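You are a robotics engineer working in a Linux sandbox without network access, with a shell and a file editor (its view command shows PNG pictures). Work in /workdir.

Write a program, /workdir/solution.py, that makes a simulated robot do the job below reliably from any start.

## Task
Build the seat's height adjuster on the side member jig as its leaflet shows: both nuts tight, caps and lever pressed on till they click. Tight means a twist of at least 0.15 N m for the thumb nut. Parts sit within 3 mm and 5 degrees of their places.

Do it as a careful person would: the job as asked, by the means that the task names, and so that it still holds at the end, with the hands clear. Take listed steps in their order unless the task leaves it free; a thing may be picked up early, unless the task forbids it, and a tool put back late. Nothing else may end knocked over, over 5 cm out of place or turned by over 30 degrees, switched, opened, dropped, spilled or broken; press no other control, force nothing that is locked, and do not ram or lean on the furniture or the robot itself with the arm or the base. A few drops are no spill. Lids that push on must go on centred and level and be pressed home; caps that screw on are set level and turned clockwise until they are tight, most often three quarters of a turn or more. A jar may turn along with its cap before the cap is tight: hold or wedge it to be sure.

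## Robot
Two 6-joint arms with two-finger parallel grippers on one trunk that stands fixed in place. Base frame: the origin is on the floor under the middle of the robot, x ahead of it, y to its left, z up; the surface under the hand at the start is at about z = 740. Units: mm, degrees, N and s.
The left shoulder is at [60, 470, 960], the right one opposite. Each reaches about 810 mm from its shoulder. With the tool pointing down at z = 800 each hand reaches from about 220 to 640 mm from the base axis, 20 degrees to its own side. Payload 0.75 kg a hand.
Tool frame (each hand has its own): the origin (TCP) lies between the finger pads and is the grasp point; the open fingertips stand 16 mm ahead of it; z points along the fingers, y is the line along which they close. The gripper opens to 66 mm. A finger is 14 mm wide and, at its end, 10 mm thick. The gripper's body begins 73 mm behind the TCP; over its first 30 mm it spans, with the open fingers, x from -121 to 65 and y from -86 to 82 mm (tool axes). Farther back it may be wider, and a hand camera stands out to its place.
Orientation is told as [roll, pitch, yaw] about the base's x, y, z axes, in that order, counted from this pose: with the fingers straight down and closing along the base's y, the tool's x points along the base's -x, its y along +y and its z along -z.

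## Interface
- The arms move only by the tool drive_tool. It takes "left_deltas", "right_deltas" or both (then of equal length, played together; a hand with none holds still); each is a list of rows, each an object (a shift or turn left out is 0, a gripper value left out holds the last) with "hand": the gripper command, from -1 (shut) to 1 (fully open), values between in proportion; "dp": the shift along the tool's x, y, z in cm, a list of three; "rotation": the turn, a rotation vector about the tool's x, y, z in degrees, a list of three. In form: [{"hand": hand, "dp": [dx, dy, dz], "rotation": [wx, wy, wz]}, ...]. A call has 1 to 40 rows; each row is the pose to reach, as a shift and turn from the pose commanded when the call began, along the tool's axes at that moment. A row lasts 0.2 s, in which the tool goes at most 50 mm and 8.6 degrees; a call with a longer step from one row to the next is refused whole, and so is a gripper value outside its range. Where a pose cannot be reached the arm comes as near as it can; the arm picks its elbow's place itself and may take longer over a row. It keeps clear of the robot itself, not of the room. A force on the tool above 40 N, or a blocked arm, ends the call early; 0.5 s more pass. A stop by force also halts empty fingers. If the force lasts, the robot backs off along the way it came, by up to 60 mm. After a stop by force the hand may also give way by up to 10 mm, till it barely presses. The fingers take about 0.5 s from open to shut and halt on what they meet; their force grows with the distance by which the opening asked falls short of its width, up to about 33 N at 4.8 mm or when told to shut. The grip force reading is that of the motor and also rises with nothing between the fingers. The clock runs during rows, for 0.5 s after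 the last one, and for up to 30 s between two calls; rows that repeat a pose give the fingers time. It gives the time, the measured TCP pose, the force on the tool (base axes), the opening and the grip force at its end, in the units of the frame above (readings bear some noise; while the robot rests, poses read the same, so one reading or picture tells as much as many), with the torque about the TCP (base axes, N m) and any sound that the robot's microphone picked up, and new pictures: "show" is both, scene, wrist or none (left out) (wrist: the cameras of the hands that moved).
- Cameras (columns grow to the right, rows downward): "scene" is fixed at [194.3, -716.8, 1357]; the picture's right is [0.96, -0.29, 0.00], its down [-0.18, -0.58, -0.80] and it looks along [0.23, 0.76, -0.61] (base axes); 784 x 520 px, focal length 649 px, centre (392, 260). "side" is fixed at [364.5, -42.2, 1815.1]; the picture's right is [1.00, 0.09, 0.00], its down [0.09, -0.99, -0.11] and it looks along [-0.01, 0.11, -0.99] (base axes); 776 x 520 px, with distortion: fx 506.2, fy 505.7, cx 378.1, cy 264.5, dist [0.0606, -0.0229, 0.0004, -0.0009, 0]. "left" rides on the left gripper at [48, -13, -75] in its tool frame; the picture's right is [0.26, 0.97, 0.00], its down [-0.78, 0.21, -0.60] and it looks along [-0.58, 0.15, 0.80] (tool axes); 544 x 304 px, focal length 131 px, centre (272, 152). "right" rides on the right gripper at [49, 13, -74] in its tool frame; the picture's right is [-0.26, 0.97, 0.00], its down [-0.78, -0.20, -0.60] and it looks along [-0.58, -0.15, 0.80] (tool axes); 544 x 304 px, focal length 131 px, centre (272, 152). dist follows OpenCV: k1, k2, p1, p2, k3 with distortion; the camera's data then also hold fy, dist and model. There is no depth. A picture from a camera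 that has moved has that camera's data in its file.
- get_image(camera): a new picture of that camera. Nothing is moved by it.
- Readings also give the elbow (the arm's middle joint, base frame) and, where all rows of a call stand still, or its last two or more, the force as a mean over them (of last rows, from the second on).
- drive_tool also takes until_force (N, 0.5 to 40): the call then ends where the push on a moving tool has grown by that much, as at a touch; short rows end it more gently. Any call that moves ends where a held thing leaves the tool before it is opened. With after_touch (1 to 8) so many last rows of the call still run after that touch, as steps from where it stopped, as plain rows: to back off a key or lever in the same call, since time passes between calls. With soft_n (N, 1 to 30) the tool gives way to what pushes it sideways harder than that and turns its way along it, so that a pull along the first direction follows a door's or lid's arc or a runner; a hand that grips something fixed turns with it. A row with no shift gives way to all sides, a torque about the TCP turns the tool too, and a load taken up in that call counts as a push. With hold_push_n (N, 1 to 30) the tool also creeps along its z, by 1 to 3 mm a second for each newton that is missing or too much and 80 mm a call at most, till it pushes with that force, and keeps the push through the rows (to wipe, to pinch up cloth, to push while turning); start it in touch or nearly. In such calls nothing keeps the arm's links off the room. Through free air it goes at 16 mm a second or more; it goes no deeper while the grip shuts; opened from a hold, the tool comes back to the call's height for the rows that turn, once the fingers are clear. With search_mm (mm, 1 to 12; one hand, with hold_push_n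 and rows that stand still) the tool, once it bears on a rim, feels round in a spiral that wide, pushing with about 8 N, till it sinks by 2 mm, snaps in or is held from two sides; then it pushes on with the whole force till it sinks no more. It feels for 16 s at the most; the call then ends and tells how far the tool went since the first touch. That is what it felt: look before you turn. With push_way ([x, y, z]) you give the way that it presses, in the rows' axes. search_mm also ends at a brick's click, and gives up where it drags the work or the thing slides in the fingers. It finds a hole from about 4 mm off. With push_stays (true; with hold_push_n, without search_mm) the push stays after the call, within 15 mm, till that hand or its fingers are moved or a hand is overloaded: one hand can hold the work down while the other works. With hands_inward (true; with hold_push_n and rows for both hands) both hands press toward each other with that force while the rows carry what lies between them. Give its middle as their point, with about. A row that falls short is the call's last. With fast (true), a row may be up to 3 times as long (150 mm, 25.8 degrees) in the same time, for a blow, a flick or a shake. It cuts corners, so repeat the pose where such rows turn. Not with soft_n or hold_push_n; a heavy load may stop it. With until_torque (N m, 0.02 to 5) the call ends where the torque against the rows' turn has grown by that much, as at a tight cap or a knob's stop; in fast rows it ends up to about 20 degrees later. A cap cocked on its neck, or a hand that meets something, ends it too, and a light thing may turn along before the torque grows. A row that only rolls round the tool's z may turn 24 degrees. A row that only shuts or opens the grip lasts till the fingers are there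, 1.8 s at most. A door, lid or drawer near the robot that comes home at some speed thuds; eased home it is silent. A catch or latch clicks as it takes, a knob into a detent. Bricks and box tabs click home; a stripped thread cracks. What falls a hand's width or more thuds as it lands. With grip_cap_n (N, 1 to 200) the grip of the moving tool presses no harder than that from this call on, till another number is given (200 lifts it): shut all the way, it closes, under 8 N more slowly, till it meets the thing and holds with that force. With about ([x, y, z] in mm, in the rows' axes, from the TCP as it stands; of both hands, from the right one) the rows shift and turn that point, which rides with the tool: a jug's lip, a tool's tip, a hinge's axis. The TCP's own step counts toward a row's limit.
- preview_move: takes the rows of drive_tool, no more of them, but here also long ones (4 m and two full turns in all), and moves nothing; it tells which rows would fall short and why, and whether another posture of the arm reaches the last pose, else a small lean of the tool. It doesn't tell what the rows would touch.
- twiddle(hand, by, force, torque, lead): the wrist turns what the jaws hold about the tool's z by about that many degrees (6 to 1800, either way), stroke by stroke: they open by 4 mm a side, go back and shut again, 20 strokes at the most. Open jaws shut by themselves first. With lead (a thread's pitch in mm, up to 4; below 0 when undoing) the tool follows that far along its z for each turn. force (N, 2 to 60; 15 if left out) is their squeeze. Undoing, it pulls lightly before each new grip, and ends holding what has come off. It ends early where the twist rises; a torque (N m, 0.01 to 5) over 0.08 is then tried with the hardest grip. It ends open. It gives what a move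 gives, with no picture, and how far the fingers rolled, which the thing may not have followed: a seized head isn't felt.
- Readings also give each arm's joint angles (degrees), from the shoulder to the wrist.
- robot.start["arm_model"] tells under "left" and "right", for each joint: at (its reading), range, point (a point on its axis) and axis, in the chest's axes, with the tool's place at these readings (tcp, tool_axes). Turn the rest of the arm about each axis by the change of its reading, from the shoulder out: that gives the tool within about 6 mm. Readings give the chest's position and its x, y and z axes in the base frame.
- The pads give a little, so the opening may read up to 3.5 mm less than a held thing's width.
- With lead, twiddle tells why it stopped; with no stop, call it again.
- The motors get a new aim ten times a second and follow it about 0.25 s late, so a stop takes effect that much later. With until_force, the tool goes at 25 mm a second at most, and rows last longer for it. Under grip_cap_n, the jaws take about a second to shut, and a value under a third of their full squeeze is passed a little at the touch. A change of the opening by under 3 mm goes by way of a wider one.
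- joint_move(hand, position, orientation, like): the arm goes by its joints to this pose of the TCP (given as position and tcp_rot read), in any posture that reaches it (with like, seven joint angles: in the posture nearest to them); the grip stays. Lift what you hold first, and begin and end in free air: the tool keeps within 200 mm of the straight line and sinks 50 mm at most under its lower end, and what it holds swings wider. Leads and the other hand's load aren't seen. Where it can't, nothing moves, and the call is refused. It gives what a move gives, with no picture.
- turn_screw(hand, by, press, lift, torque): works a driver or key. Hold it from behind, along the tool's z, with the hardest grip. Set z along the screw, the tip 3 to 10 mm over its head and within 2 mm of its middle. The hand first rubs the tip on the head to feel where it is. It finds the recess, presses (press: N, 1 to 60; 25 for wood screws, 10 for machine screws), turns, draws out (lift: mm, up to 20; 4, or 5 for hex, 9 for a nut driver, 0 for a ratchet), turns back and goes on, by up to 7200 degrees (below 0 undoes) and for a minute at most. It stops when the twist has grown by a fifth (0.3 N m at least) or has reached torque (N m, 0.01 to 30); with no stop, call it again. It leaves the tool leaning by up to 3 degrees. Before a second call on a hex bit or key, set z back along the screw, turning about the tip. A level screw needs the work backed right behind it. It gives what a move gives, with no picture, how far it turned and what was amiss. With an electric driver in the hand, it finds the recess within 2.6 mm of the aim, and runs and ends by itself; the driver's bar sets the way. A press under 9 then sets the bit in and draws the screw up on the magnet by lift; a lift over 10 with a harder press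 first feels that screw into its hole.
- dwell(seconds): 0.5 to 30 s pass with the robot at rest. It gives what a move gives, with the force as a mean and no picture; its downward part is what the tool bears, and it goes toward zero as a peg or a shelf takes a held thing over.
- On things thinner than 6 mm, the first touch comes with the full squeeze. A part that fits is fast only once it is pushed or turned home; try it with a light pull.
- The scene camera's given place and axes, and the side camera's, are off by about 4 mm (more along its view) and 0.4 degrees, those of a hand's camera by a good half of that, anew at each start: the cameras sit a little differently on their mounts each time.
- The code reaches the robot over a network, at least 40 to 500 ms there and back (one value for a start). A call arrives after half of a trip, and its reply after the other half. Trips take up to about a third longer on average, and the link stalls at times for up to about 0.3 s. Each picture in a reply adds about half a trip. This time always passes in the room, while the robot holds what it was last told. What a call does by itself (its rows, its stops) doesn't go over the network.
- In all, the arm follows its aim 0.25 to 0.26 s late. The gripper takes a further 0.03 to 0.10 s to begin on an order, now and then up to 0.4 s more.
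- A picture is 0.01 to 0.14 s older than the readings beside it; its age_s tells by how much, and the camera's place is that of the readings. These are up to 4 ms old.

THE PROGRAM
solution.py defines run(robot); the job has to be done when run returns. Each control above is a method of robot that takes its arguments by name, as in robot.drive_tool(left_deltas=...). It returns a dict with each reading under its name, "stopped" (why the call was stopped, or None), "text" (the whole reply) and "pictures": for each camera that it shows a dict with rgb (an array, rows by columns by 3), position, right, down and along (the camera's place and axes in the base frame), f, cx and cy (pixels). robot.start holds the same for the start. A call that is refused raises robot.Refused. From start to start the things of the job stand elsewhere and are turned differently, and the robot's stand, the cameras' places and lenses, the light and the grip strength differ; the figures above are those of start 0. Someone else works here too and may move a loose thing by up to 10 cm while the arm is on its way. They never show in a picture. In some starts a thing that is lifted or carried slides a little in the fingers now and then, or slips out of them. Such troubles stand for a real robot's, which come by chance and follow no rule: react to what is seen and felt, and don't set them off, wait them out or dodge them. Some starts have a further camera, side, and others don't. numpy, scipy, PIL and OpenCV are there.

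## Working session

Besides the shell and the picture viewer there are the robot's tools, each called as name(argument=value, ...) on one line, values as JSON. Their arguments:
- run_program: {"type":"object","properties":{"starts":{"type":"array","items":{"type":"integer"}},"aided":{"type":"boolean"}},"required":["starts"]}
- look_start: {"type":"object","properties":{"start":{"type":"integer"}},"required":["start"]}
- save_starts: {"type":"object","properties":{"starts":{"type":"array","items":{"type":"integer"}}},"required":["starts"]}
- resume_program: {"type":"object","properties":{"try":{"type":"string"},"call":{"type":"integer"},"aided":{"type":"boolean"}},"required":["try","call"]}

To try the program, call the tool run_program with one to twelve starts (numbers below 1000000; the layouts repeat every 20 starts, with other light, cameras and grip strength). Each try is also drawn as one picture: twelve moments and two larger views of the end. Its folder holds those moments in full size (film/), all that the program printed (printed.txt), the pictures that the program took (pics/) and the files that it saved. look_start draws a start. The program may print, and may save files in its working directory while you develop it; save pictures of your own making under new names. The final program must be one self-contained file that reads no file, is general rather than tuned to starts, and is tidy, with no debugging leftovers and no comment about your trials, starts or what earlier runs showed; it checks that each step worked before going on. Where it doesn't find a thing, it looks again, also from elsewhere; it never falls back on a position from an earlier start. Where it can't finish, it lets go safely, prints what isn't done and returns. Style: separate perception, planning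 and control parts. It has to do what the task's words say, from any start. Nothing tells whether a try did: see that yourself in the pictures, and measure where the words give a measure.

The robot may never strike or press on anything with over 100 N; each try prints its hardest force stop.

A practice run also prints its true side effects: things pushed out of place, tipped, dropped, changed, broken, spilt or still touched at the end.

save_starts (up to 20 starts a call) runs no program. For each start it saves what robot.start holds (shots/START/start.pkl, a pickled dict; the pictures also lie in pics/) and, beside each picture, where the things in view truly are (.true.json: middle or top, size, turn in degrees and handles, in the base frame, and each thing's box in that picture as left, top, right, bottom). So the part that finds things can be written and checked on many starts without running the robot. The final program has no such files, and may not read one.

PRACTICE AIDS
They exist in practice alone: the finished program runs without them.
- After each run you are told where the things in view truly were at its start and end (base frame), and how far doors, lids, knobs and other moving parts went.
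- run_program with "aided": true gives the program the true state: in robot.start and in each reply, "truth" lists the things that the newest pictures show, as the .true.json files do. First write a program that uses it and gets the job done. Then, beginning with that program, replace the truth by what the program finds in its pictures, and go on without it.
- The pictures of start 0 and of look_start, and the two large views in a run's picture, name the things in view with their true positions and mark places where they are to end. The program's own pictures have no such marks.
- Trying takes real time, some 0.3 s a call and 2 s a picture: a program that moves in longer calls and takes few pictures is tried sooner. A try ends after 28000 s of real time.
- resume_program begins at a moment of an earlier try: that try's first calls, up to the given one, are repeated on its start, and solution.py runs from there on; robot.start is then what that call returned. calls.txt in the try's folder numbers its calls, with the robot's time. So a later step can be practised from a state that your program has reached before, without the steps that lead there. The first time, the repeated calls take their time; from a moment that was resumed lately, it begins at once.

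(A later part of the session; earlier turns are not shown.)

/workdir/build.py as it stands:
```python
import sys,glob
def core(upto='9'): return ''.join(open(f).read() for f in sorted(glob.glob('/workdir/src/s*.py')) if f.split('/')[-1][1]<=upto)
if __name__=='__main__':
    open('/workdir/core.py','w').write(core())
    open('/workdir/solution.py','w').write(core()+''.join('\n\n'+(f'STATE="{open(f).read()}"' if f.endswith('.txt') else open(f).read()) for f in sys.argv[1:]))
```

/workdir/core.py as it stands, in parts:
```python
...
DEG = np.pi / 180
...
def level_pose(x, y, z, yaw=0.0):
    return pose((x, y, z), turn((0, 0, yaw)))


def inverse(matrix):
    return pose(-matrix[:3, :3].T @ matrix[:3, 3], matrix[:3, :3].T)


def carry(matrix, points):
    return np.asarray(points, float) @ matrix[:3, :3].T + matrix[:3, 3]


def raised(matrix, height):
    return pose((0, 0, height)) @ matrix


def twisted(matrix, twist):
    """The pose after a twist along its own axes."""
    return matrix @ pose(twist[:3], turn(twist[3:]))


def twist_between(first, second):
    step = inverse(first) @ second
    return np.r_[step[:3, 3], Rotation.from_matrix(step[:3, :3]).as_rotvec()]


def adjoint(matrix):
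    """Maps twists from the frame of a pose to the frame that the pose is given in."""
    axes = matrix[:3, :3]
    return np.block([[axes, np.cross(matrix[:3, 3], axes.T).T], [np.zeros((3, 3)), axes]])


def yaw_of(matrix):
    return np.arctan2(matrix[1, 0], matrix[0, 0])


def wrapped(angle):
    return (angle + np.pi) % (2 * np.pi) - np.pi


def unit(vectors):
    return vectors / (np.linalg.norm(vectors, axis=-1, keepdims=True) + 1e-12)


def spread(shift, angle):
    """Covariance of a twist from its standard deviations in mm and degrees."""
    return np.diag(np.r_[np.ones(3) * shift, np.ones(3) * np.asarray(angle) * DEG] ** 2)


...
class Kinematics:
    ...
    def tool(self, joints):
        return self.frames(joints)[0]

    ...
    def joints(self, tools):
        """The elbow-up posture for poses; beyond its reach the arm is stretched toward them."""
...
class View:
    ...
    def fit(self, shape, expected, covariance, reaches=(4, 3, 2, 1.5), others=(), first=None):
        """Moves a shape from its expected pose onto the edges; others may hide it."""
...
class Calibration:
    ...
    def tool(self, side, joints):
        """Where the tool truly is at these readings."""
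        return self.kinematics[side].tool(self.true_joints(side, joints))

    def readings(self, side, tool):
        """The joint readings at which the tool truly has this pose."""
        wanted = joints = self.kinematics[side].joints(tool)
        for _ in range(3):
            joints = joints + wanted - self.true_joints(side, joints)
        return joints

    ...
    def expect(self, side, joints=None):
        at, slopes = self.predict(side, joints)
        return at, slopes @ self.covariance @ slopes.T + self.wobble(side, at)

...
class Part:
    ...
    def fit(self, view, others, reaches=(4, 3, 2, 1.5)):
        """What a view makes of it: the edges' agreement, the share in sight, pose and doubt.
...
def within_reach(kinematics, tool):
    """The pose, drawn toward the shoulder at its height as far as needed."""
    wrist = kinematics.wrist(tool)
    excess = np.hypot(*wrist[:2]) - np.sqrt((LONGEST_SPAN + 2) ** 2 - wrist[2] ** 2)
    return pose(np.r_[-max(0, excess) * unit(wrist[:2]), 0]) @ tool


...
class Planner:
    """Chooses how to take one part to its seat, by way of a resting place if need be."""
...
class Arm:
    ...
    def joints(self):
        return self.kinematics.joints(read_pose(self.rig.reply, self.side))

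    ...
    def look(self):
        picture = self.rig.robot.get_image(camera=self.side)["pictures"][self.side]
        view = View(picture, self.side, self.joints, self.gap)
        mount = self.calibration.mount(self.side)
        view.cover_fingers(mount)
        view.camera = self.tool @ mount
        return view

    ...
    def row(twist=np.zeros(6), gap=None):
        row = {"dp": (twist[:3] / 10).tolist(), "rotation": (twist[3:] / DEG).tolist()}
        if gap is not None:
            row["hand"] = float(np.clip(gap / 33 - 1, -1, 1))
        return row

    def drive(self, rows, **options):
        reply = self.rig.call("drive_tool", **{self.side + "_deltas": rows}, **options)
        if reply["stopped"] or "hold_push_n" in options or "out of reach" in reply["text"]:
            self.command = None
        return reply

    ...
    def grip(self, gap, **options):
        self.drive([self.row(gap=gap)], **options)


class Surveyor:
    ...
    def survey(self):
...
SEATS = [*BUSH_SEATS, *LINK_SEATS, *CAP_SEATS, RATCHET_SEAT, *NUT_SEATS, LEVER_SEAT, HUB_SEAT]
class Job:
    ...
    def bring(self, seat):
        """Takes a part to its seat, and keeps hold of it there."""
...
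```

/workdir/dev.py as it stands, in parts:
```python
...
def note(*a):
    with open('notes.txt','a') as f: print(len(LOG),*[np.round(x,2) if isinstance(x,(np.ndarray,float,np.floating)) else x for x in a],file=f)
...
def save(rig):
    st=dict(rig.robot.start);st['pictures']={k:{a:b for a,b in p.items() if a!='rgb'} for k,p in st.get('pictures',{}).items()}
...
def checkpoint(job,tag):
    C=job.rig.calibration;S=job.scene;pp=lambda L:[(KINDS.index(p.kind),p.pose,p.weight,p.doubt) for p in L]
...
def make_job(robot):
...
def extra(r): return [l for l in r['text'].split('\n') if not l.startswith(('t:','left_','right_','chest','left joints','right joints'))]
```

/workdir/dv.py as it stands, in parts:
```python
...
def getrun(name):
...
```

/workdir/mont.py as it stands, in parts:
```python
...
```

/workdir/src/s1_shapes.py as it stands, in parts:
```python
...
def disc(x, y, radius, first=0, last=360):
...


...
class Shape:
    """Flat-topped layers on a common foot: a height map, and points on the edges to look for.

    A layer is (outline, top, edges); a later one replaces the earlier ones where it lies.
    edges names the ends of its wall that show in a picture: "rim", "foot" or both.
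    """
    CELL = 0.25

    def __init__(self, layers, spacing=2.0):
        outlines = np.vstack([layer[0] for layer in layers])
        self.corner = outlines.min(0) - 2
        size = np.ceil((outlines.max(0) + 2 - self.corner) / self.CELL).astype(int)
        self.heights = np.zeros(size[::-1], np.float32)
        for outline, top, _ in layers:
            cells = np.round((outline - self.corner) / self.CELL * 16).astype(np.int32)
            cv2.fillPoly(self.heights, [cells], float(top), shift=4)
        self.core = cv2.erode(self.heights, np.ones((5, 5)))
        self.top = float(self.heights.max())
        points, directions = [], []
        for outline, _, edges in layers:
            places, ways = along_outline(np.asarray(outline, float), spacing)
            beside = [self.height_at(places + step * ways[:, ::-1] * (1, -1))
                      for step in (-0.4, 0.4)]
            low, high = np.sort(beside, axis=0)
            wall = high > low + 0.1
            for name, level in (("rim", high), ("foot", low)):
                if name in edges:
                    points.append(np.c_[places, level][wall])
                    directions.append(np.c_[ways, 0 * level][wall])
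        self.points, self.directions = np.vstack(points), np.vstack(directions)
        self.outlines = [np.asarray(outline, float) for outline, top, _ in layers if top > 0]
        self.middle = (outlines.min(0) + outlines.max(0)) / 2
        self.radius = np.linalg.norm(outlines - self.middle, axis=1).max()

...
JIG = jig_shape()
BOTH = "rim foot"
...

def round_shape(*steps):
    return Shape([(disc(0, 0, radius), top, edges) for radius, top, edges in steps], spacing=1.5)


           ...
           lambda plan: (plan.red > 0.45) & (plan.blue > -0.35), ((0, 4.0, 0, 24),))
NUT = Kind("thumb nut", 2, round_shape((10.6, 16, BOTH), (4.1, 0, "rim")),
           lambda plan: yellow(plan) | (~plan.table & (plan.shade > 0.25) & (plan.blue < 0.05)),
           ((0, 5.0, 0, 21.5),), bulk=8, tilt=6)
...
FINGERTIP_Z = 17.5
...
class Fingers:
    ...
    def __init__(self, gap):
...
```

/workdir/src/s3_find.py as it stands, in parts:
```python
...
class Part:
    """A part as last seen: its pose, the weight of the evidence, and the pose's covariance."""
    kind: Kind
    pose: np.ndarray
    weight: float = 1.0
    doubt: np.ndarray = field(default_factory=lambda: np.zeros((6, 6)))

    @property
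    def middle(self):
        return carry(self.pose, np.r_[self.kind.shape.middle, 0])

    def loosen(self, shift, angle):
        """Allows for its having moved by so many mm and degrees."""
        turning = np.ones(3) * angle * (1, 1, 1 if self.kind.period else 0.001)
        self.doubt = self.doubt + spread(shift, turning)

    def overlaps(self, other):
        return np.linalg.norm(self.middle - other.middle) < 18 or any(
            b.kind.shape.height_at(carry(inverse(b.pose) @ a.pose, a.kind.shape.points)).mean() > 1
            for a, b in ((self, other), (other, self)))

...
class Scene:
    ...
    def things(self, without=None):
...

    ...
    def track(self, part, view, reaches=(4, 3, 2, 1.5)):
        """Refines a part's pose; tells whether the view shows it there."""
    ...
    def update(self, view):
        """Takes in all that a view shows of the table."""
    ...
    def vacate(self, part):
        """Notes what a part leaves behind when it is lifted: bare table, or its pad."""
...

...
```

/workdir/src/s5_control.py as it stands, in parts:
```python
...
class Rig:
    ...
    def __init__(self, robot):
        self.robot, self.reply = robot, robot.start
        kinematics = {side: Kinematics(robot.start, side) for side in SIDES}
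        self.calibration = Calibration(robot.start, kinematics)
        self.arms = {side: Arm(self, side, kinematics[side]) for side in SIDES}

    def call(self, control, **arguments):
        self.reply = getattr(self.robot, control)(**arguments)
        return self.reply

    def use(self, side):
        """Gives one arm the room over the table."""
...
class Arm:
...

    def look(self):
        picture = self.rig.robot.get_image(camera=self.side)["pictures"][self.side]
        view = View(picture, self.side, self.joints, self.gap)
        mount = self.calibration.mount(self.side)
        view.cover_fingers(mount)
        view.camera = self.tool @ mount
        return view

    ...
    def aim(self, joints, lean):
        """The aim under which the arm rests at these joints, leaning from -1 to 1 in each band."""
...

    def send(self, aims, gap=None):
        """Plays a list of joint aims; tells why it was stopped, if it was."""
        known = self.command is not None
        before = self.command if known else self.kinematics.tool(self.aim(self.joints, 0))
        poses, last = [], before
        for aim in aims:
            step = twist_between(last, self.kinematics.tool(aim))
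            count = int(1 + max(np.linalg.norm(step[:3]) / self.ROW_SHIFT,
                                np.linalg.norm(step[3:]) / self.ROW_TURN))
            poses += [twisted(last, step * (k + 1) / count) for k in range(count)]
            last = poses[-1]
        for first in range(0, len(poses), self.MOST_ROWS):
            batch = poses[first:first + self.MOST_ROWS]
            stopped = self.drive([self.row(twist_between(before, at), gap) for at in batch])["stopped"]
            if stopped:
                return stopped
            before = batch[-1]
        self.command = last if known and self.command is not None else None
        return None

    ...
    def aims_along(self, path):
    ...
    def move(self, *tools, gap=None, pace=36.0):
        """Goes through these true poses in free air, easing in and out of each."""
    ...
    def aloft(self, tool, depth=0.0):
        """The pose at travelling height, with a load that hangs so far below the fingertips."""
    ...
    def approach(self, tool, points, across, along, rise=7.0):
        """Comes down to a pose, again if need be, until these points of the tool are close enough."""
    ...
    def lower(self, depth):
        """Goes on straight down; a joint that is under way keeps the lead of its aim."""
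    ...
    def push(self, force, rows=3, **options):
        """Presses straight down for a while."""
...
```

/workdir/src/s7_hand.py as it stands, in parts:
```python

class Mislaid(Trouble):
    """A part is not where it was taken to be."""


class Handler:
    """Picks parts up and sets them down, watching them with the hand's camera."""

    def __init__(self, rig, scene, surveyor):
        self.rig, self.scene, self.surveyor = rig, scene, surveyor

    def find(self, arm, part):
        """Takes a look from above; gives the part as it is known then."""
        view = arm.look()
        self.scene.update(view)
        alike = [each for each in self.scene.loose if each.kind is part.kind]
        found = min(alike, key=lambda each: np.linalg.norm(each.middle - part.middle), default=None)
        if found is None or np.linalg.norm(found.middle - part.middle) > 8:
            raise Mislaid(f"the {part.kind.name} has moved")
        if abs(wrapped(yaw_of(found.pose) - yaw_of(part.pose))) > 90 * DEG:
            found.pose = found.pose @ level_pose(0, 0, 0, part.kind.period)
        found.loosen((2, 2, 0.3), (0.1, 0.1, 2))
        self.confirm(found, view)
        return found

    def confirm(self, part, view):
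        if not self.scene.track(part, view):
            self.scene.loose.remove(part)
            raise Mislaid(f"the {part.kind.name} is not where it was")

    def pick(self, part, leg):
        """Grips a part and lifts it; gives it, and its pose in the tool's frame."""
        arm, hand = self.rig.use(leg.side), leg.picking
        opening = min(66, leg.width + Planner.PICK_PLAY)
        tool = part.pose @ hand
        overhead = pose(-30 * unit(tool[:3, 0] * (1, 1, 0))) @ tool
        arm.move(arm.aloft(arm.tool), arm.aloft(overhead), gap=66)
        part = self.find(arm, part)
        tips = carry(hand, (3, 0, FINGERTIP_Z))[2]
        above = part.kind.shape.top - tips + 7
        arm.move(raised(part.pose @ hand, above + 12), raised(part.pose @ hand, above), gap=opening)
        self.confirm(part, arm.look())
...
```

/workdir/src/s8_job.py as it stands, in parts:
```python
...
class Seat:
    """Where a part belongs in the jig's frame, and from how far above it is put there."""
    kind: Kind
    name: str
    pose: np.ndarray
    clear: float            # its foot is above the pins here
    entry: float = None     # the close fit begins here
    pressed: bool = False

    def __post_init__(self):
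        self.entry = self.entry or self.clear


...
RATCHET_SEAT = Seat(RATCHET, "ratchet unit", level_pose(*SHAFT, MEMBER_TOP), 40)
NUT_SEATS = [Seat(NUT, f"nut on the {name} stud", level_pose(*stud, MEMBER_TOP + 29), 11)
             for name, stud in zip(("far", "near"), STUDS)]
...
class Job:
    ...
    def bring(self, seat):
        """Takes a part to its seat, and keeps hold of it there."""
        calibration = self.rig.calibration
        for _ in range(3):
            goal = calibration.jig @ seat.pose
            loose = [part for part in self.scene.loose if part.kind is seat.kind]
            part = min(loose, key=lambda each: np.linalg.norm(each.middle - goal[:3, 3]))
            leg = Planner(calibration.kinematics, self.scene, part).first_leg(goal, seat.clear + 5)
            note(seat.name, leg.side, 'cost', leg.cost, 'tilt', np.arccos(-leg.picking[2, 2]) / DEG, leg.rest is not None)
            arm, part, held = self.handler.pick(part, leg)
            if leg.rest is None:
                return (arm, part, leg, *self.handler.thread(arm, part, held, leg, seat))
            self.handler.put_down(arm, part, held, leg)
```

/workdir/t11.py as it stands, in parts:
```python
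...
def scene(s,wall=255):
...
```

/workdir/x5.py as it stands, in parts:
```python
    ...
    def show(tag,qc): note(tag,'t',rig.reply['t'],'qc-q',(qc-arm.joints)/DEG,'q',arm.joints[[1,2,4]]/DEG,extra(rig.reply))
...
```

resume_program(try="018_start0", call=256)

```text
start 0: the program ran to its end; ended at 529 s after 57 calls; force stops 0; side effects: lift rear is still touched; picture: runs/019_start0/film.png
truly, at the start (base frame, mm): pivot bush middle [364.0, 300.0, 745.0], turned 172.0 degrees; pivot bush middle [306.0, 288.0, 745.0], turned -123.0 degrees; front link middle [505.0, 277.0, 755.0], turned -79.0 degrees; toothed link middle [537.0, 100.0, 755.0], turned -79.0 degrees; ratchet unit middle [524.0, -85.0, 760.0], turned -94.0 degrees; retaining cap middle [277.0, 397.0, 747.0], turned 39.0 degrees; retaining cap middle [333.0, 370.0, 747.0], turned -93.0 degrees; retaining cap middle [380.0, 247.0, 747.0], turned 2.0 degrees; retaining cap middle [255.0, 311.0, 747.0], turned -93.0 degrees; thumb nut middle [398.0, -147.0, 748.0], turned -121.0 degrees; thumb nut middle [354.0, -314.0, 748.0], turned 51.0 degrees; height lever middle [569.0, -170.0, 748.0], turned -13.0 degrees; hub cap middle [317.0, -188.0, 747.0], turned -75.0 degrees; link pad middle [523.0, 182.0, 746.0], turned -79.0 degrees; height adjuster leaflet middle [725.0, 135.0, 873.0], turned -90.0 degrees
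truly, at the end (base frame, mm): pivot bush middle [399.0, 175.0, 771.0], turned -167.0 degrees; front link middle [352.0, 161.0, 771.0], turned 18.0 degrees; toothed link middle [356.0, -20.0, 771.0], turned -163.0 degrees; ratchet unit middle [400.0, 42.0, 786.0], turned -90.0 degrees; retaining cap middle [305.0, 145.0, 783.0], turned -21.0 degrees; retaining cap middle [305.0, -55.0, 783.0], turned -152.0 degrees; retaining cap middle [400.0, -25.0, 783.0], turned -58.0 degrees; retaining cap middle [400.0, 175.0, 783.0], turned -140.0 degrees; thumb nut middle [301.0, 1.0, 774.0], turned -107.0 degrees; thumb nut middle [354.0, -314.0, 748.0], turned 51.0 degrees; height lever middle [569.0, -170.0, 748.0], turned -13.0 degrees; hub cap middle [317.0, -188.0, 747.0], turned -75.0 degrees; link pad middle [523.0, 182.0, 746.0], turned -79.0 degrees; gear middle [380.0, -680.0, 754.0], turned 90.0 degrees; knurled nut middle [545.0, -420.0, 748.0], turned 90.0 degrees; gearbox cover middle [549.0, -510.0, 748.0], turned -90.0 degrees
```

```bash
cd /workdir && head -5 runs/019_start0/notes.txt; sed -n '228,270p' runs/018_start0/calls.txt | tr '\n' ';'; echo; sed -n '250,262p' runs/019_start0/calls.txt | tr '\n' ';'; wc -l runs/01[3-9]*/calls.txt; tail -11 t10.out
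```

```text
0 [322.39   7.58 840.49]
1 roll 150 149.17 [323.91   6.07 819.38] [ 1.1 -3.9  3.2] [0.23, 0.1, 0.05] 0.0 441.7 []
3 roll -150 -149.45 [322.82   6.95 814.16] [ 1.9 -3.8  2.3] [0.19, 0.13, 0.0] 28.9 446.1 []
6 roll 150 149.51 [324.82   6.6  781.36] [-4.2  7.2  2.8] [0.19, 0.09, 0.01] 0.2 450.7 []
9 roll -150 71.99 [336.5   11.67 780.67] [-0.5  2.1 -3.3] [0.13, -0.05, -0.15] 28.0 458.3 ['stops so far: 1', 'stopped in row 7 (left hand): the arm was blocked (hand on something outside); the commanded pose is now the measured one']
228 395.5 s drive_tool;229 397.3 s drive_tool;230 396.0 s get_image;231 399.9 s drive_tool;232 400.0 s get_image;233 403.7 s drive_tool;234 403.8 s get_image;235 405.7 s drive_tool;236 406.8 s drive_tool;237 406.9 s get_image;238 410.9 s drive_tool;239 411.0 s get_image;240 412.4 s drive_tool;241 413.6 s drive_tool;242 414.9 s drive_tool;243 416.3 s drive_tool;244 421.2 s drive_tool;245 426.1 s drive_tool;246 426.2 s get_image;247 429.6 s drive_tool;248 429.8 s get_image;249 431.7 s drive_tool;250 432.7 s drive_tool;251 432.8 s get_image;252 436.4 s drive_tool;253 436.5 s get_image;254 438.1 s drive_tool;255 439.6 s drive_tool;256 441.0 s drive_tool;257 441.1 s get_image;258 485.3 s twiddle;259 485.4 s get_image;260 486.5 s drive_tool;261 487.9 s drive_tool;262 488.8 s joint_move;263 488.9 s get_image;
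250 432.6 s drive_tool;251 432.7 s get_image;252 435.1 s drive_tool;253 435.2 s get_image;254 436.8 s drive_tool;255 438.2 s drive_tool;256 439.7 s drive_tool;257 441.7 s drive_tool;258 442.7 s drive_tool;259 446.1 s drive_tool;260 446.2 s get_image;261 447.3 s drive_tool;262 450.7 s drive_tool;  230 runs/013_start0/calls.txt
  244 runs/013_start9/calls.txt
  258 runs/014_start0/calls.txt
  258 runs/015_start0/calls.txt
  283 runs/016_start0/calls.txt
  119 runs/017_start0/calls.txt
  263 runs/018_start0/calls.txt
  313 runs/019_start0/calls.txt
 1968 total
9 -131 pi:r8 pi:l18 to:r13/12 fr:l24 re:r8 re:l12 re:l3mr0 re:l9 ra:r0 th:r0 th:r6 he:r0 hu:r0 q5 39 7s
10 -39 pi:l0mr0 pi:l0 to:r22/18 fr:l9 re:l0mr0 re:l0 re:l0mr0 re:l0 ra:r9 th:r3 th:r0 he:r12 hu:r3 q5 38 7s
11 116 pi:l12 pi:l0 to:l9/8 fr:l0 re:l12 re:l0 re:l3 re:l0 ra:r35 th:r0tl3 th:r0tl0 he:r18tl0 hu:r0tl3 q5 45 12s
12 -140 pi:r8 pi:l12 to:r15/9 fr:l9 re:r12 re:r9 re:r24 re:l9 ra:r6 th:r3 th:r0 he:r0 hu:r8 q5 40 4s
13 68 pi:l12 pi:l8 to:l6 fr:l0 re:l12 re:l0 re:l9 re:l0 ra:r30 th:r6ml3 th:r0ml0 he:r12ml0 hu:r18 q5 43 7s
14 15 pi:l0tr6 pi:l3 to:l41/40mr18 fr:l16 re:r6 re:l0 re:l24 re:l0 ra:r30ml18 th:r16 th:r6 he:r0tl12 hu:r18 q5 41 8s
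15 14 pi:l0tr6 pi:l0 to:FAIL fr:l16 re:l0tr6 re:l0 re:l24 re:l0 ra:r24 th:r16 th:r6 he:r0tl12 hu:r18 q5 46 8s
16 11 pi:l0tr6 pi:l0 to:l40mr18 fr:l3 re:l0tr6 re:l0 re:l24 re:l0 ra:r12tr16 th:l12 th:r6 he:r24 hu:r18 q5 45 13s
17 -139 pi:r24 pi:l18 to:r14/12 fr:l24 re:r24 re:l18 re:l3mr0 re:l12 ra:r6 th:r3 th:r0 he:r0 hu:r8 q5 39 7s
18 5 pi:l3mr6 pi:l0 to:l41/40mr12 fr:l9 re:r12 re:l0 re:r9 re:l0 ra:r18 th:r12 th:r24 he:r24 hu:r16 q5 38 9s
19 -36 pi:l0mr0 pi:l0 to:r36/35tr0 fr:l12 re:l8mr0 re:l0 re:l0mr0 re:l0 ra:r9 th:r3 th:r3 he:r8 hu:r3 q5 47 8s
```

```bash
cd /workdir
cat > x8.py <<'EOF'
def run(robot):
    job=make_job(robot);rig=job.rig
    def roll(to,step=22,**o):
        a=to*DEG-arm.joints[5];n=int(abs(a)/(step*DEG))+1
        r=arm.drive([arm.row(np.array([0,0,0,0,0,a*(k+1)/n])) for k in range(n)],**o)
        note('roll',to,arm.joints[5]/DEG,arm.tool[:3,3],arm.force,r['left_ft_torque'],arm.gap,r['t'],extra(r));return r['stopped']
    try:
        arm,part,leg,held,goal=job.bring(SEATS[9])
        note(arm.tool[:3,3])
        roll(150,hold_push_n=6,until_torque=.3)
        for k in range(10):
            arm.grip(29)
            roll(-150);arm.look();arm.grip(0)
            if roll(150,hold_push_n=3,until_torque=.3): break
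            arm.look()
        arm.grip(29);arm.look()
    finally: save(job.rig)
EOF
python3 build.py runs/013_start0/ck_9.txt dev.py x8.py
```

```text
(no output)
```

resume_program(try="013_start0", call=230)

```text
start 0: the program ran to its end; ended at 540 s after 91 calls; force stops 6, the hardest at 72 N; side effects: none; picture: runs/020_start0/film.png
truly, at the start (base frame, mm): pivot bush middle [364.0, 300.0, 745.0], turned 172.0 degrees; pivot bush middle [306.0, 288.0, 745.0], turned -123.0 degrees; front link middle [505.0, 277.0, 755.0], turned -79.0 degrees; toothed link middle [537.0, 100.0, 755.0], turned -79.0 degrees; ratchet unit middle [524.0, -85.0, 760.0], turned -94.0 degrees; retaining cap middle [277.0, 397.0, 747.0], turned 39.0 degrees; retaining cap middle [333.0, 370.0, 747.0], turned -93.0 degrees; retaining cap middle [380.0, 247.0, 747.0], turned 2.0 degrees; retaining cap middle [255.0, 311.0, 747.0], turned -93.0 degrees; thumb nut middle [398.0, -147.0, 748.0], turned -121.0 degrees; thumb nut middle [354.0, -314.0, 748.0], turned 51.0 degrees; height lever middle [569.0, -170.0, 748.0], turned -13.0 degrees; hub cap middle [317.0, -188.0, 747.0], turned -75.0 degrees; link pad middle [523.0, 182.0, 746.0], turned -79.0 degrees; height adjuster leaflet middle [725.0, 135.0, 873.0], turned -90.0 degrees
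truly, at the end (base frame, mm): front link middle [352.0, 161.0, 771.0], turned 18.0 degrees; toothed link middle [356.0, -18.0, 771.0], turned -162.0 degrees; ratchet unit middle [401.0, 42.0, 786.0], turned -90.0 degrees; retaining cap middle [305.0, 145.0, 783.0], turned -21.0 degrees; retaining cap middle [305.0, -55.0, 783.0], turned -152.0 degrees; retaining cap middle [400.0, -25.0, 783.0], turned -58.0 degrees; retaining cap middle [400.0, 175.0, 783.0], turned -140.0 degrees; thumb nut middle [436.0, 54.0, 806.0], turned 70.0 degrees; thumb nut middle [354.0, -314.0, 748.0], turned 51.0 degrees; height lever middle [569.0, -170.0, 748.0], turned -13.0 degrees; hub cap middle [317.0, -188.0, 747.0], turned -75.0 degrees; link pad middle [523.0, 182.0, 746.0], turned -79.0 degrees; height adjuster leaflet middle [725.0, 135.0, 873.0], turned -90.0 degrees; knurled nut middle [545.0, -420.0, 748.0], turned 90.0 degrees; gear middle [380.0, -680.0, 754.0], turned 90.0 degrees; gearbox cover middle [549.0, -510.0, 748.0], turned -90.0 degrees
```

```bash
cd /workdir && grep -v "  track" runs/020_start0/notes.txt | cut -c1-260; python3 t18.py 020_start0 26 52 50
```

```text
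0 nut on the far stud right cost 5.58 tilt 0.0 True
5    approach 0 [-0.05  0.71 -0.1 ] 0.71
13 nut on the far stud left cost 1.08 tilt 3.0 False
19    approach 0 [ 0.19  0.11 -0.26] 0.22
23 jig 184 0.88 [ 0.08 -0.76  0.07]
23 miss [-1.27  2.26 19.43] [ 0.49 -2.35  0.1 ] held [ 1.85 -0.53 22.5 ]
24    approach 0 [ 1.65 -1.45  0.06] 2.19
25    approach 1 [0.22 0.37 0.95] 0.43
25 entry [-0.22 -0.37 12.55]
26 in [-0.32 -0.21 10.77] wanted 5 [ 5.2 -6.7 15.3]
27 search [ 0.96 -1.71  7.72] [ 6.9 -7.6  6.6] 457.0 ['the left tool went since the first touch: [1.5, -1.3, -2.9]', 'stopped in row 3 (left hand): it sank and bears again, or is held from two sides; the commanded pose is now the measured one']
28 down [ 1.35 -1.87  7.29] [ 2.3 -2.7 18.8] []
28 [434.44  52.77 824.79]
29 roll 150 149.19 [429.24  55.68 823.49] [-0.9  2.6 15.1] [0.23, 0.08, 0.05] 20.1 460.5 []
31 roll -150 -149.97 [432.02  53.74 820.05] [-4.4  4.1  1.3] [0.07, 0.12, 0.04] 29.0 465.4 []
34 roll 150 149.47 [432.92  54.66 818.04] [ 3.2 -2.6 10.2] [0.54, 0.24, 0.01] 20.1 469.9 []
37 roll -150 -149.38 [433.66  54.36 812.97] [-3.6  5.7  0.9] [-0.15, -0.06, 0.02] 29.0 474.8 []
40 roll 150 149.14 [433.25  54.54 812.98] [ 0.7 -0.6 10.9] [0.41, 0.35, 0.16] 20.2 480.3 []
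43 roll -150 33.28 [439.52  74.42 805.48] [-0.8  0.7  0.4] [0.07, 0.07, -0.01] 30.6 483.8 ['stops so far: 1, the hardest at 40 N', 'stopped in row 8 (left hand): the force on the tool passed its limit at 40 N (the readings are from after the stop); the command
46 roll 150 149.17 [445.56  71.39 803.45] [ 7.5 -5.1 11. ] [0.03, 0.28, 0.07] 0.0 486.8 ['stops so far: 1, the hardest at 40 N']
49 roll -150 0.28 [431.16  83.3  798.98] [ 1.5 -1.4  3.2] [0.15, 0.26, -0.11] 29.6 490.4 ['stops so far: 2, the hardest at 72 N', 'stopped in row 9 (left hand): the force on the tool passed its limit at 72 N (the readings are from after the stop); the commande
52 roll 150 148.68 [441.19  81.48 797.62] [13.6 -8.3 10. ] [-0.21, 0.3, 0.15] 0.1 493.5 ['stops so far: 2, the hardest at 72 N']
55 roll -150 144.82 [441.26  94.22 800.04] [ 7.2 -7.9 -0.5] [0.18, 0.21, 0.01] 24.8 495.7 ['stops so far: 3, the hardest at 72 N', 'stopped in row 3 (left hand): the force on the tool passed its limit at 47 N (the readings are from after the stop); the command
58 roll 150 149.39 [442.78  93.49 799.58] [ 5.4 -5.4  0.4] [0.18, 0.15, 0.01] 0.0 497.7 ['stops so far: 3, the hardest at 72 N']
61 roll -150 -149.71 [442.78  93.66 799.9 ] [ 5.2 -4.8  2.1] [0.13, 0.12, 0.01] 29.1 502.3 ['stops so far: 3, the hardest at 72 N']
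64 roll 150 148.79 [448.37  95.23 783.67] [-5.7  7.4  4.4] [-0.23, -0.13, 0.06] 0.0 506.9 ['stops so far: 3, the hardest at 72 N']
67 roll -150 3.37 [441.04 102.61 784.14] [ 5.7 -4.   6.6] [-0.59, 0.18, -0.25] 28.8 510.4 ['stops so far: 4, the hardest at 72 N', 'stopped in row 9 (left hand): the force on the tool passed its limit at 52 N (the readings are from after the stop); the command
70 roll 150 148.92 [447.52 100.99 783.79] [ 3.8 -2.1  3.8] [-0.09, -0.03, 0.04] 0.1 513.6 ['stops so far: 4, the hardest at 72 N']
73 roll -150 -148.72 [441.97 101.59 783.49] [-7.9  8.5  9.8] [-0.13, 0.03, -0.14] 29.4 518.4 ['stops so far: 4, the hardest at 72 N']
76 roll 150 149.03 [447.72 100.99 783.69] [ 9.2 -7.7  6.4] [0.02, 0.18, 0.11] 0.1 523.0 ['stops so far: 4, the hardest at 72 N']
79 roll -150 -51.82 [436.9  106.7  786.31] [0.1 4.3 4.8] [-0.46, 0.23, 0.01] 27.9 527.0 ['stops so far: 5, the hardest at 72 N', 'stopped in row 12 (left hand): the force on the tool passed its limit at 48 N (the readings are from after the stop); the commande
82 roll 150 148.93 [441.48 104.59 784.27] [ 4.9 -2.6  3.8] [0.07, 0.16, 0.08] 0.0 530.6 ['stops so far: 5, the hardest at 72 N']
85 roll -150 -40.69 [427.46 106.86 786.3 ] [ 3.4 -3.1 -1.3] [0.1, 0.15, 0.06] 26.6 534.6 ['stops so far: 6, the hardest at 72 N', 'stopped in row 11 (left hand): the force on the tool passed its limit at 56 N (the readings are from after the stop); the command
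88 roll 150 149.41 [431.16 107.31 784.57] [0.1 1.7 3.5] [-0.06, -0.04, 0.04] 0.0 538.2 ['stops so far: 6, the hardest at 72 N']
91 wall 118.17 t 539.3
```

View /workdir/v/a.png

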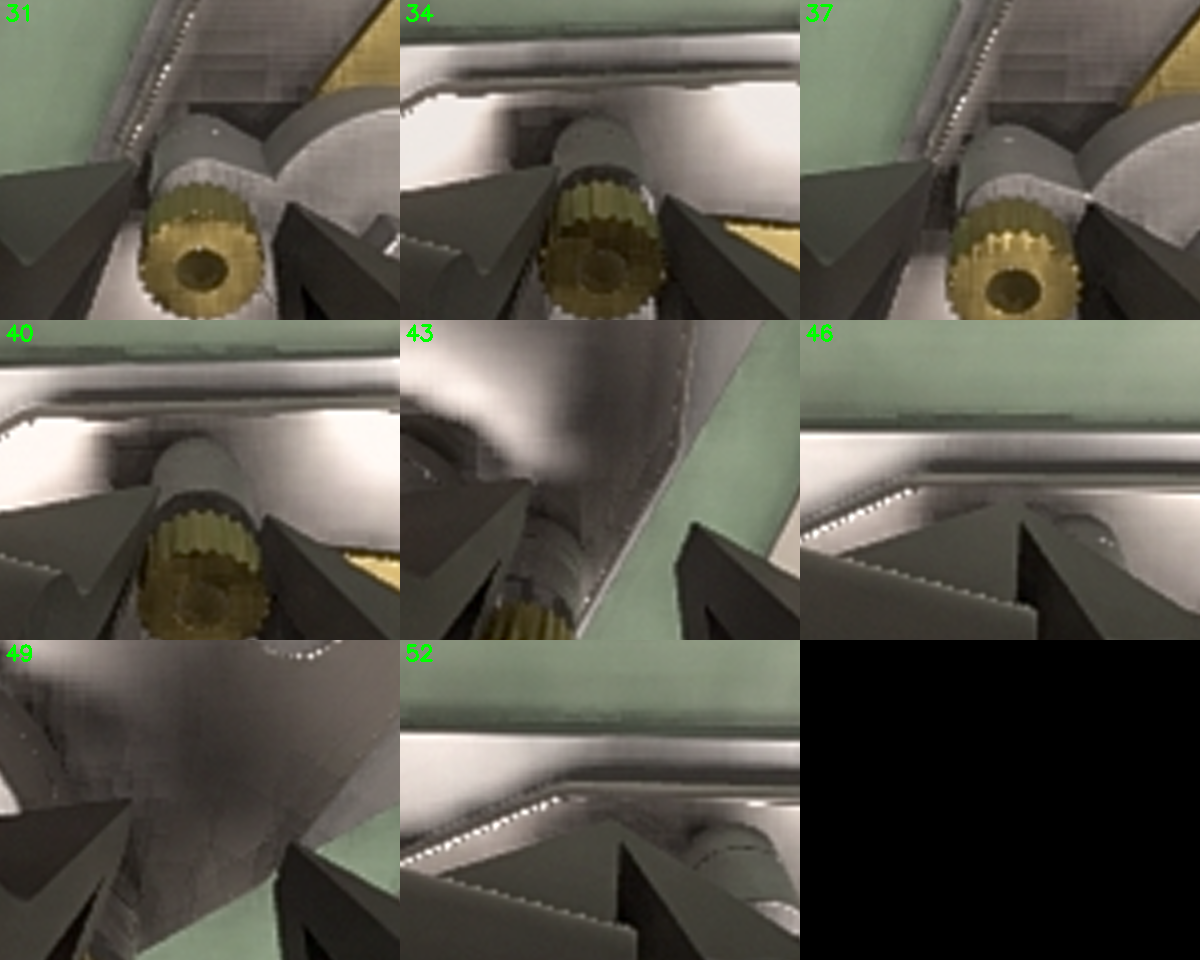

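```bash
cd /workdir
python3 - <<'EOF'
p='src/s1_shapes.py';s=open(p).read()
s=s.replace('''    edges names the ends of its wall that show in a picture: "rim", "foot" or both.
''','''    edges names the ends of its wall that show in a picture: "rim", "foot" or both. The walls
    may begin at an overhang, above a narrower foot that does not show.
''')
s=s.replace("def __init__(self, layers, spacing=2.0):","def __init__(self, layers, spacing=2.0, overhang=0.0):")
s=s.replace('(("rim", high), ("foot", low))','(("rim", high), ("foot", np.maximum(low, overhang)))')
s=s.replace('''def round_shape(*steps):
    return Shape([(disc(0, 0, radius), top, edges) for radius, top, edges in steps], spacing=1.5)''','''def round_shape(*steps, overhang=0.0):
    return Shape([(disc(0, 0, radius), top, edges) for radius, top, edges in steps], 1.5, overhang)''')
open(p,'w').write(s)
EOF
cat > t19.py <<'EOF'
from dv import *
L=[]
for n,idx in(('014_start0',(3,9)),('015_start0',(3,6,17,26)),('018_start0',(3,6,17,20)),('020_start0',(3,6,17,20))):
    d,C,V=getrun(n)
    for i in idx:
        v=V[i];at=v.camera@v.e['parts'][-1][1];z=740+(26 if at[2,3]>755 else 0);L.append((v,level_pose(*at[:2,3],z)))
for r,rf,oh,rh in[(10.6,10.6,0,4.1),(10.6,10.6,2,4.1),(10.6,10.6,3,4.1),(10.6,10.6,4,4.1),(10.4,0,3,4.1),(10.8,0,3,4.1),(10.6,0,3,3.9),(10.6,0,3,4.3),(10.6,0,3,4.5)]:
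    sh=round_shape((r,16,BOTH),(rh,0,'rim'),overhang=oh);o=[]
    for v,T in L:
        at=inverse(v.camera)@T;f=v.fit(sh,at,spread(2,(3,3,.01)),(3,2,1.5));P=v.camera@f.pose
        away=unit((T[:3,3]-v.camera[:3,3])*[1,1,0]);o.append((f.agreement,P[2,3]-T[2,3],P[:3,2]@away/DEG))
    o=np.array(o);print(r,oh,rh,o.mean(0),o.std(0))
EOF
python3 t19.py
```

```text
10.6 0 4.1 [ 0.9  -1.25 -2.4 ] [0.06 1.   1.32]
10.6 2 4.1 [ 0.94 -1.12 -1.77] [0.04 1.   0.53]
10.6 3 4.1 [ 0.95 -0.68 -0.99] [0.04 0.89 0.47]
10.6 4 4.1 [ 0.95 -0.13 -0.11] [0.05 0.83 0.47]
10.4 3 4.1 [ 0.94  0.33 -1.13] [0.04 0.97 0.45]
10.8 3 4.1 [ 0.94 -1.67 -0.84] [0.03 0.89 0.57]
10.6 3 3.9 [ 0.95 -0.57 -1.08] [0.04 0.9  0.54]
10.6 3 4.3 [ 0.95 -0.88 -0.58] [0.03 0.91 0.68]
10.6 3 4.5 [ 0.93 -0.9  -0.29] [0.04 0.86 0.75]
```

```bash
cd /workdir && python3 - <<'EOF'
p='src/s1_shapes.py';s=open(p).read()
s=s.replace('round_shape((10.6, 16, BOTH), (4.1, 0, "rim")),','round_shape((10.6, 16, BOTH), (4.1, 0, "rim"), overhang=4),')
open(p,'w').write(s)

p='src/s5_control.py';s=open(p).read()
s=s.replace('''        self.robot, self.reply = robot, robot.start
''','''        self.robot, self.reply, self.sounds = robot, robot.start, ""
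''')
s=s.replace('''        self.reply = getattr(self.robot, control)(**arguments)
''','''        self.reply = getattr(self.robot, control)(**arguments)
        self.sounds += str(self.reply.get("heard", ""))
''')
s=s.replace('''    def send(self, aims, gap=None):''','''    def send(self, aims, gap=None, **options):''')
s=s.replace('''            stopped = self.drive([self.row(twist_between(before, at), gap) for at in batch])["stopped"]
''','''            rows = [self.row(twist_between(before, at), gap) for at in batch]
            stopped = self.drive(rows, **options)["stopped"]
''')
s=s.replace('''    def look(self):''','''    @property
    def twist(self):
        """The torque against a clockwise roll of the tool, in N m."""
        return -self.tool[:3, 2] @ self.rig.reply[self.side + "_ft_torque"]

    def look(self):''')
s+='''
    def roll_to(self, angle, step=22 * DEG, **options):
        """Turns the last joint alone; tells why it was stopped, if it was."""
        way = angle - self.joints[5]
        shares = np.linspace(0, 1, 2 + int(abs(way) / step))[1:]
        if self.command is not None:
            self.command = twisted(self.command, np.eye(6)[5] * way)
        return self.drive([self.row(np.eye(6)[5] * way * share) for share in shares],
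                          **options)["stopped"]

    def turn_about(self, point, angle):
        """Turns the hand about the upright through a point, pressing down as it does now."""
        start, lean = self.tool, self.lean
        turns = [pose(point) @ level_pose(0, 0, 0, angle * share) @ pose(-point) @ start
                 for share in np.linspace(0, 1, 2 + int(abs(angle) / (6 * DEG)))[1:]]
        path = [self.calibration.readings(self.side, tool) for tool in turns]
        aims = np.array(self.aims_along(path))
        aims[:, 1] = [self.aim(joints, lean)[1] for joints in path + path[-1:]]
        return self.send(aims)
'''
open(p,'w').write(s)

open('src/s7_hand.py','w').write('''

class Mislaid(Trouble):
    """A part is not where it was taken to be."""


@dataclass
class Load:
    """A part in a hand; `held` is its pose in the tool's frame."""
    arm: Arm
    part: Part
    leg: Leg
    held: np.ndarray

    @property
    def pose(self):
        return self.arm.tool @ self.held

    def height_over(self, goal):
        return self.pose[2, 3] - goal[2, 3]

    def tool_for(self, goal, height=0.0):
        return raised(goal, height) @ inverse(self.held)


class Handler:
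    """Picks parts up and sets them down, watching them with the hand's camera."""
    PINCH = np.array([1, 0, FINGERTIP_Z])

    def __init__(self, rig, scene, surveyor):
        self.rig, self.scene, self.surveyor = rig, scene, surveyor

    def find(self, arm, part):
        """Takes a look from above; gives the part as it is known then."""
        view = arm.look()
        self.scene.update(view)
        alike = [each for each in self.scene.loose if each.kind is part.kind]
        found = min(alike, key=lambda each: np.linalg.norm(each.middle - part.middle), default=None)
        if found is None or np.linalg.norm(found.middle - part.middle) > 8:
            raise Mislaid(f"the {part.kind.name} has moved")
        if abs(wrapped(yaw_of(found.pose) - yaw_of(part.pose))) > 90 * DEG:
            found.pose = found.pose @ level_pose(0, 0, 0, part.kind.period)
        found.loosen((2, 2, 0.3), (0.1, 0.1, 2))
        self.confirm(found, view)
        return found

    def confirm(self, part, view):
        if not self.scene.track(part, view):
            self.scene.loose.remove(part)
            raise Mislaid(f"the {part.kind.name} is not where it was")

    def pick(self, part, leg):
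        """Grips a part."""
        arm, hand = self.rig.use(leg.side), leg.picking
        opening = min(66, leg.width + Planner.PICK_PLAY)
        tool = part.pose @ hand
        overhead = pose(-30 * unit(tool[:3, 0] * (1, 1, 0))) @ tool
        arm.move(arm.aloft(arm.tool), arm.aloft(overhead), gap=66)
        part = self.find(arm, part)
        above = part.kind.shape.top - carry(hand, self.PINCH)[2] + 8
        arm.move(raised(part.pose @ hand, above + 12), raised(part.pose @ hand, above), gap=opening)
        self.confirm(part, arm.look())
        arm.approach(part.pose @ hand, [self.PINCH], 1.5, 1.0)
        arm.grip(0)
        if abs(arm.gap + 1.5 - leg.width) > 3.5:
            note('GAP', arm.gap)
        closing = arm.tool[:3, 1]
        miss = (carry(arm.tool, self.PINCH) - carry(part.pose @ hand, self.PINCH)) @ closing
        part.pose = pose(miss * closing * (1, 1, 0)) @ part.pose
        part.turn_by(hand @ inverse(leg.placing))
        part.loosen((0.6, 0.6, 0.2), 1.5)
        self.confirm(part, arm.look())
        self.scene.vacate(part)
        return Load(arm, part, leg, inverse(arm.tool) @ part.pose)

    def watch(self, load):
        """Sees how a part lies in the hand; gives the view."""
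        view, part = load.arm.look(), load.part
        part.pose = load.pose
        part.loosen(0.3, 1.5)
        if not self.scene.track(part, view):
            raise Mislaid(f"the {part.kind.name} slipped")
        load.held = inverse(load.arm.tool) @ part.pose
        return view

    def carry_over(self, load, goal, height):
        """Takes the load up, across and down to a height above its goal."""
        arm, hover = load.arm, load.tool_for(goal, height)
        depth = carry(arm.tool, self.PINCH)[2] - load.pose[2, 3]
        lifted = within_reach(arm.kinematics, raised(arm.tool, 20))
        arm.move(lifted, arm.aloft(arm.tool, depth), arm.aloft(raised(hover, 10), depth), hover)

    def jig_as_seen(self, view, part):
        """The jig's pose for the arm in the posture of this view."""
        calibration, into = self.rig.calibration, inverse(view.camera)
        others = [(shape, into @ at) for shape, at in self.scene.things()[1:]]
        expected, covariance = calibration.expect(view.side, view.joints)
        fit = view.fit(JIG, expected, 4 * covariance, (4, 3, 2, 1.5),
                       others + [(part.kind.shape, into @ part.pose)])
        note('   jig', fit.seen, fit.agreement, (view.camera @ fit.pose - calibration.jig)[:3, 3])
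        return view.camera @ fit.pose if fit.agreement > 0.6 else calibration.jig

    def let_go(self, load):
        load.arm.grip(min(66, load.leg.width + Planner.PLACE_PLAY))

    def withdraw(self, arm, part):
        arm.move(within_reach(arm.kinematics, raised(arm.tool, part.kind.shape.top + 12)), pace=15)

    def put_down(self, load):
        arm, part, goal = load.arm, load.part, load.leg.rest @ load.leg.spin
        self.carry_over(load, goal, 12)
        self.watch(load)
        arm.move(load.tool_for(goal, 3), pace=8)
        arm.lower(load.height_over(goal) + 1)
        place = load.pose
        self.let_go(load)
        self.withdraw(arm, part)
        part.pose = level_pose(*place[:2, 3], goal[2, 3], yaw_of(place) * (part.kind.period > 0))
        part.doubt, part.weight = np.zeros((6, 6)), 1.0
        part.loosen((2, 2, 0.6), (0.1, 0.1, 3))
        self.scene.loose.append(part)

    def line_up(self, load, seat, height, tolerance):
        """Brings the load's holes just over their pins; gives the seat's pose as seen."""
        place = self.jig_as_seen(self.watch(load), load.part) @ seat.pose
        goal = place @ load.leg.spin
        miss = twist_between(goal, load.pose)
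        note('miss', miss[:3], miss[3:] / DEG, 'held', load.held[:3, 3])
        if not seat.kind.period:
            goal = goal @ level_pose(0, 0, 0, miss[5])
        load.arm.approach(load.tool_for(goal, height + 2.5), carry(load.held, seat.kind.holes),
                          tolerance, 1.8)
        note('entry', (load.pose - goal)[:3, 3])
        return goal

    def thread(self, load, seat):
        """Lowers a part over its pins until it rests; gives the seat's pose as seen."""
        arm = load.arm
        self.carry_over(load, self.rig.calibration.jig @ seat.pose @ load.leg.spin, seat.clear + 9)
        if seat.clear > seat.entry:
            self.line_up(load, seat, seat.clear, 1.5)
        goal = self.line_up(load, seat, seat.entry, 0.8)
        self.rig.sounds = ""
        arm.lower(load.height_over(goal) - max(seat.entry - 6, seat.rest - 1.5))
        note('in', (load.pose - goal)[:3, 3], arm.force)
        if load.height_over(goal) > max(seat.entry - 2.5, (seat.entry + seat.rest) / 2):
            r = arm.push(10, search_mm=4)
            note('SEARCH', (load.pose - goal)[:3, 3], arm.force, r['t'], extra(r))
        if load.height_over(goal) > seat.rest + 1:
            arm.lower(load.height_over(goal) - seat.rest + 1.5)
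        note('down', (load.pose - goal)[:3, 3], arm.force, extra(self.rig.reply))
        return goal

    def press(self, load, goal):
        """Presses a part home, harder and harder until it clicks."""
        for force in (10, 16, 22):
            if self.rig.sounds:
                return
            r = load.arm.push(force)
            note('push', force, (load.pose - goal)[:3, 3], load.arm.force, extra(r))

    def screw(self, load, goal):
        arm = load.arm
        say = lambda *a: note(*a, (load.pose - goal)[:3, 3], 'roll', arm.joints[5] / DEG, 'F', arm.force, 'tw', arm.twist, 'gap', arm.gap, self.rig.reply['t'], extra(self.rig.reply))
        for k in range(3):
            if k:
                self.let_go(load)
            say('back', arm.turn_about(goal[:3, 3], (80 if k else 40) * DEG))
            arm.grip(0)
            say('fore', arm.turn_about(goal[:3, 3], -80 * DEG))
        self.let_go(load)
        say('back', arm.turn_about(goal[:3, 3], 40 * DEG))
        stops = 0
        for k in range(8):
            self.let_go(load)
            stopped = arm.roll_to(-150 * DEG)
            say('return')
            if stopped:
                break
            arm.look()
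            arm.grip(0)
            say('shut')
            stopped = arm.roll_to(150 * DEG, (8 if stops else 20) * DEG, until_torque=0.25)
            say('stroke')
            stops += bool(stopped)
            if stops == 2:
                break
''')

p='src/s3_find.py';s=open(p).read()
s=s.replace('''    def overlaps(self, other):''','''    def turn_by(self, step):
        """Moves it by a pose that is given in its own frame."""
        into = adjoint(inverse(step))
        self.pose, self.doubt = self.pose @ step, into @ self.doubt @ into.T

    def overlaps(self, other):''')
open(p,'w').write(s)

p='src/s8_job.py';s=open(p).read()
s=s.replace('''    pressed: bool = False
''','''    rest: float = 0.0       # it lies here before it is pressed or screwed home
    pressed: bool = False
''')
s=s.replace("MEMBER_TOP + 29), 11)","MEMBER_TOP + 29), 11, rest=8)")
s=s.replace('''            arm, part, held = self.handler.pick(part, leg)
            if leg.rest is None:
                return (arm, part, leg, *self.handler.thread(arm, part, held, leg, seat))
            self.handler.put_down(arm, part, held, leg)
''','''            load = self.handler.pick(part, leg)
            if leg.rest is None:
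                return load, self.handler.thread(load, seat)
            self.handler.put_down(load)
''')
open(p,'w').write(s)
open('x7.py','w').write('''def run(robot):
    job=make_job(robot);H=job.handler
    try:
        if 'STATE' not in globals(): job.surveyor.survey()
        for k in (8,9,10,11,12):
            seat=SEATS[k];checkpoint(job,k)
            load,goal=job.bring(seat);part=load.part
            if seat.pressed: H.press(load,goal)
            if seat.kind is NUT: H.screw(load,goal)
            else: H.watch(load);note('seated',(part.pose-goal)[:3,3])
            H.let_go(load);H.withdraw(load.arm,part);part.pose=goal;part.loosen((1,1,2),2)
            job.scene.track(part,load.arm.look());job.scene.mounted.append(part)
    finally: save(job.rig)
''')
EOF
python3 build.py dev.py x7.py && python3 -c "import solution"
```

```text
(no output)
```

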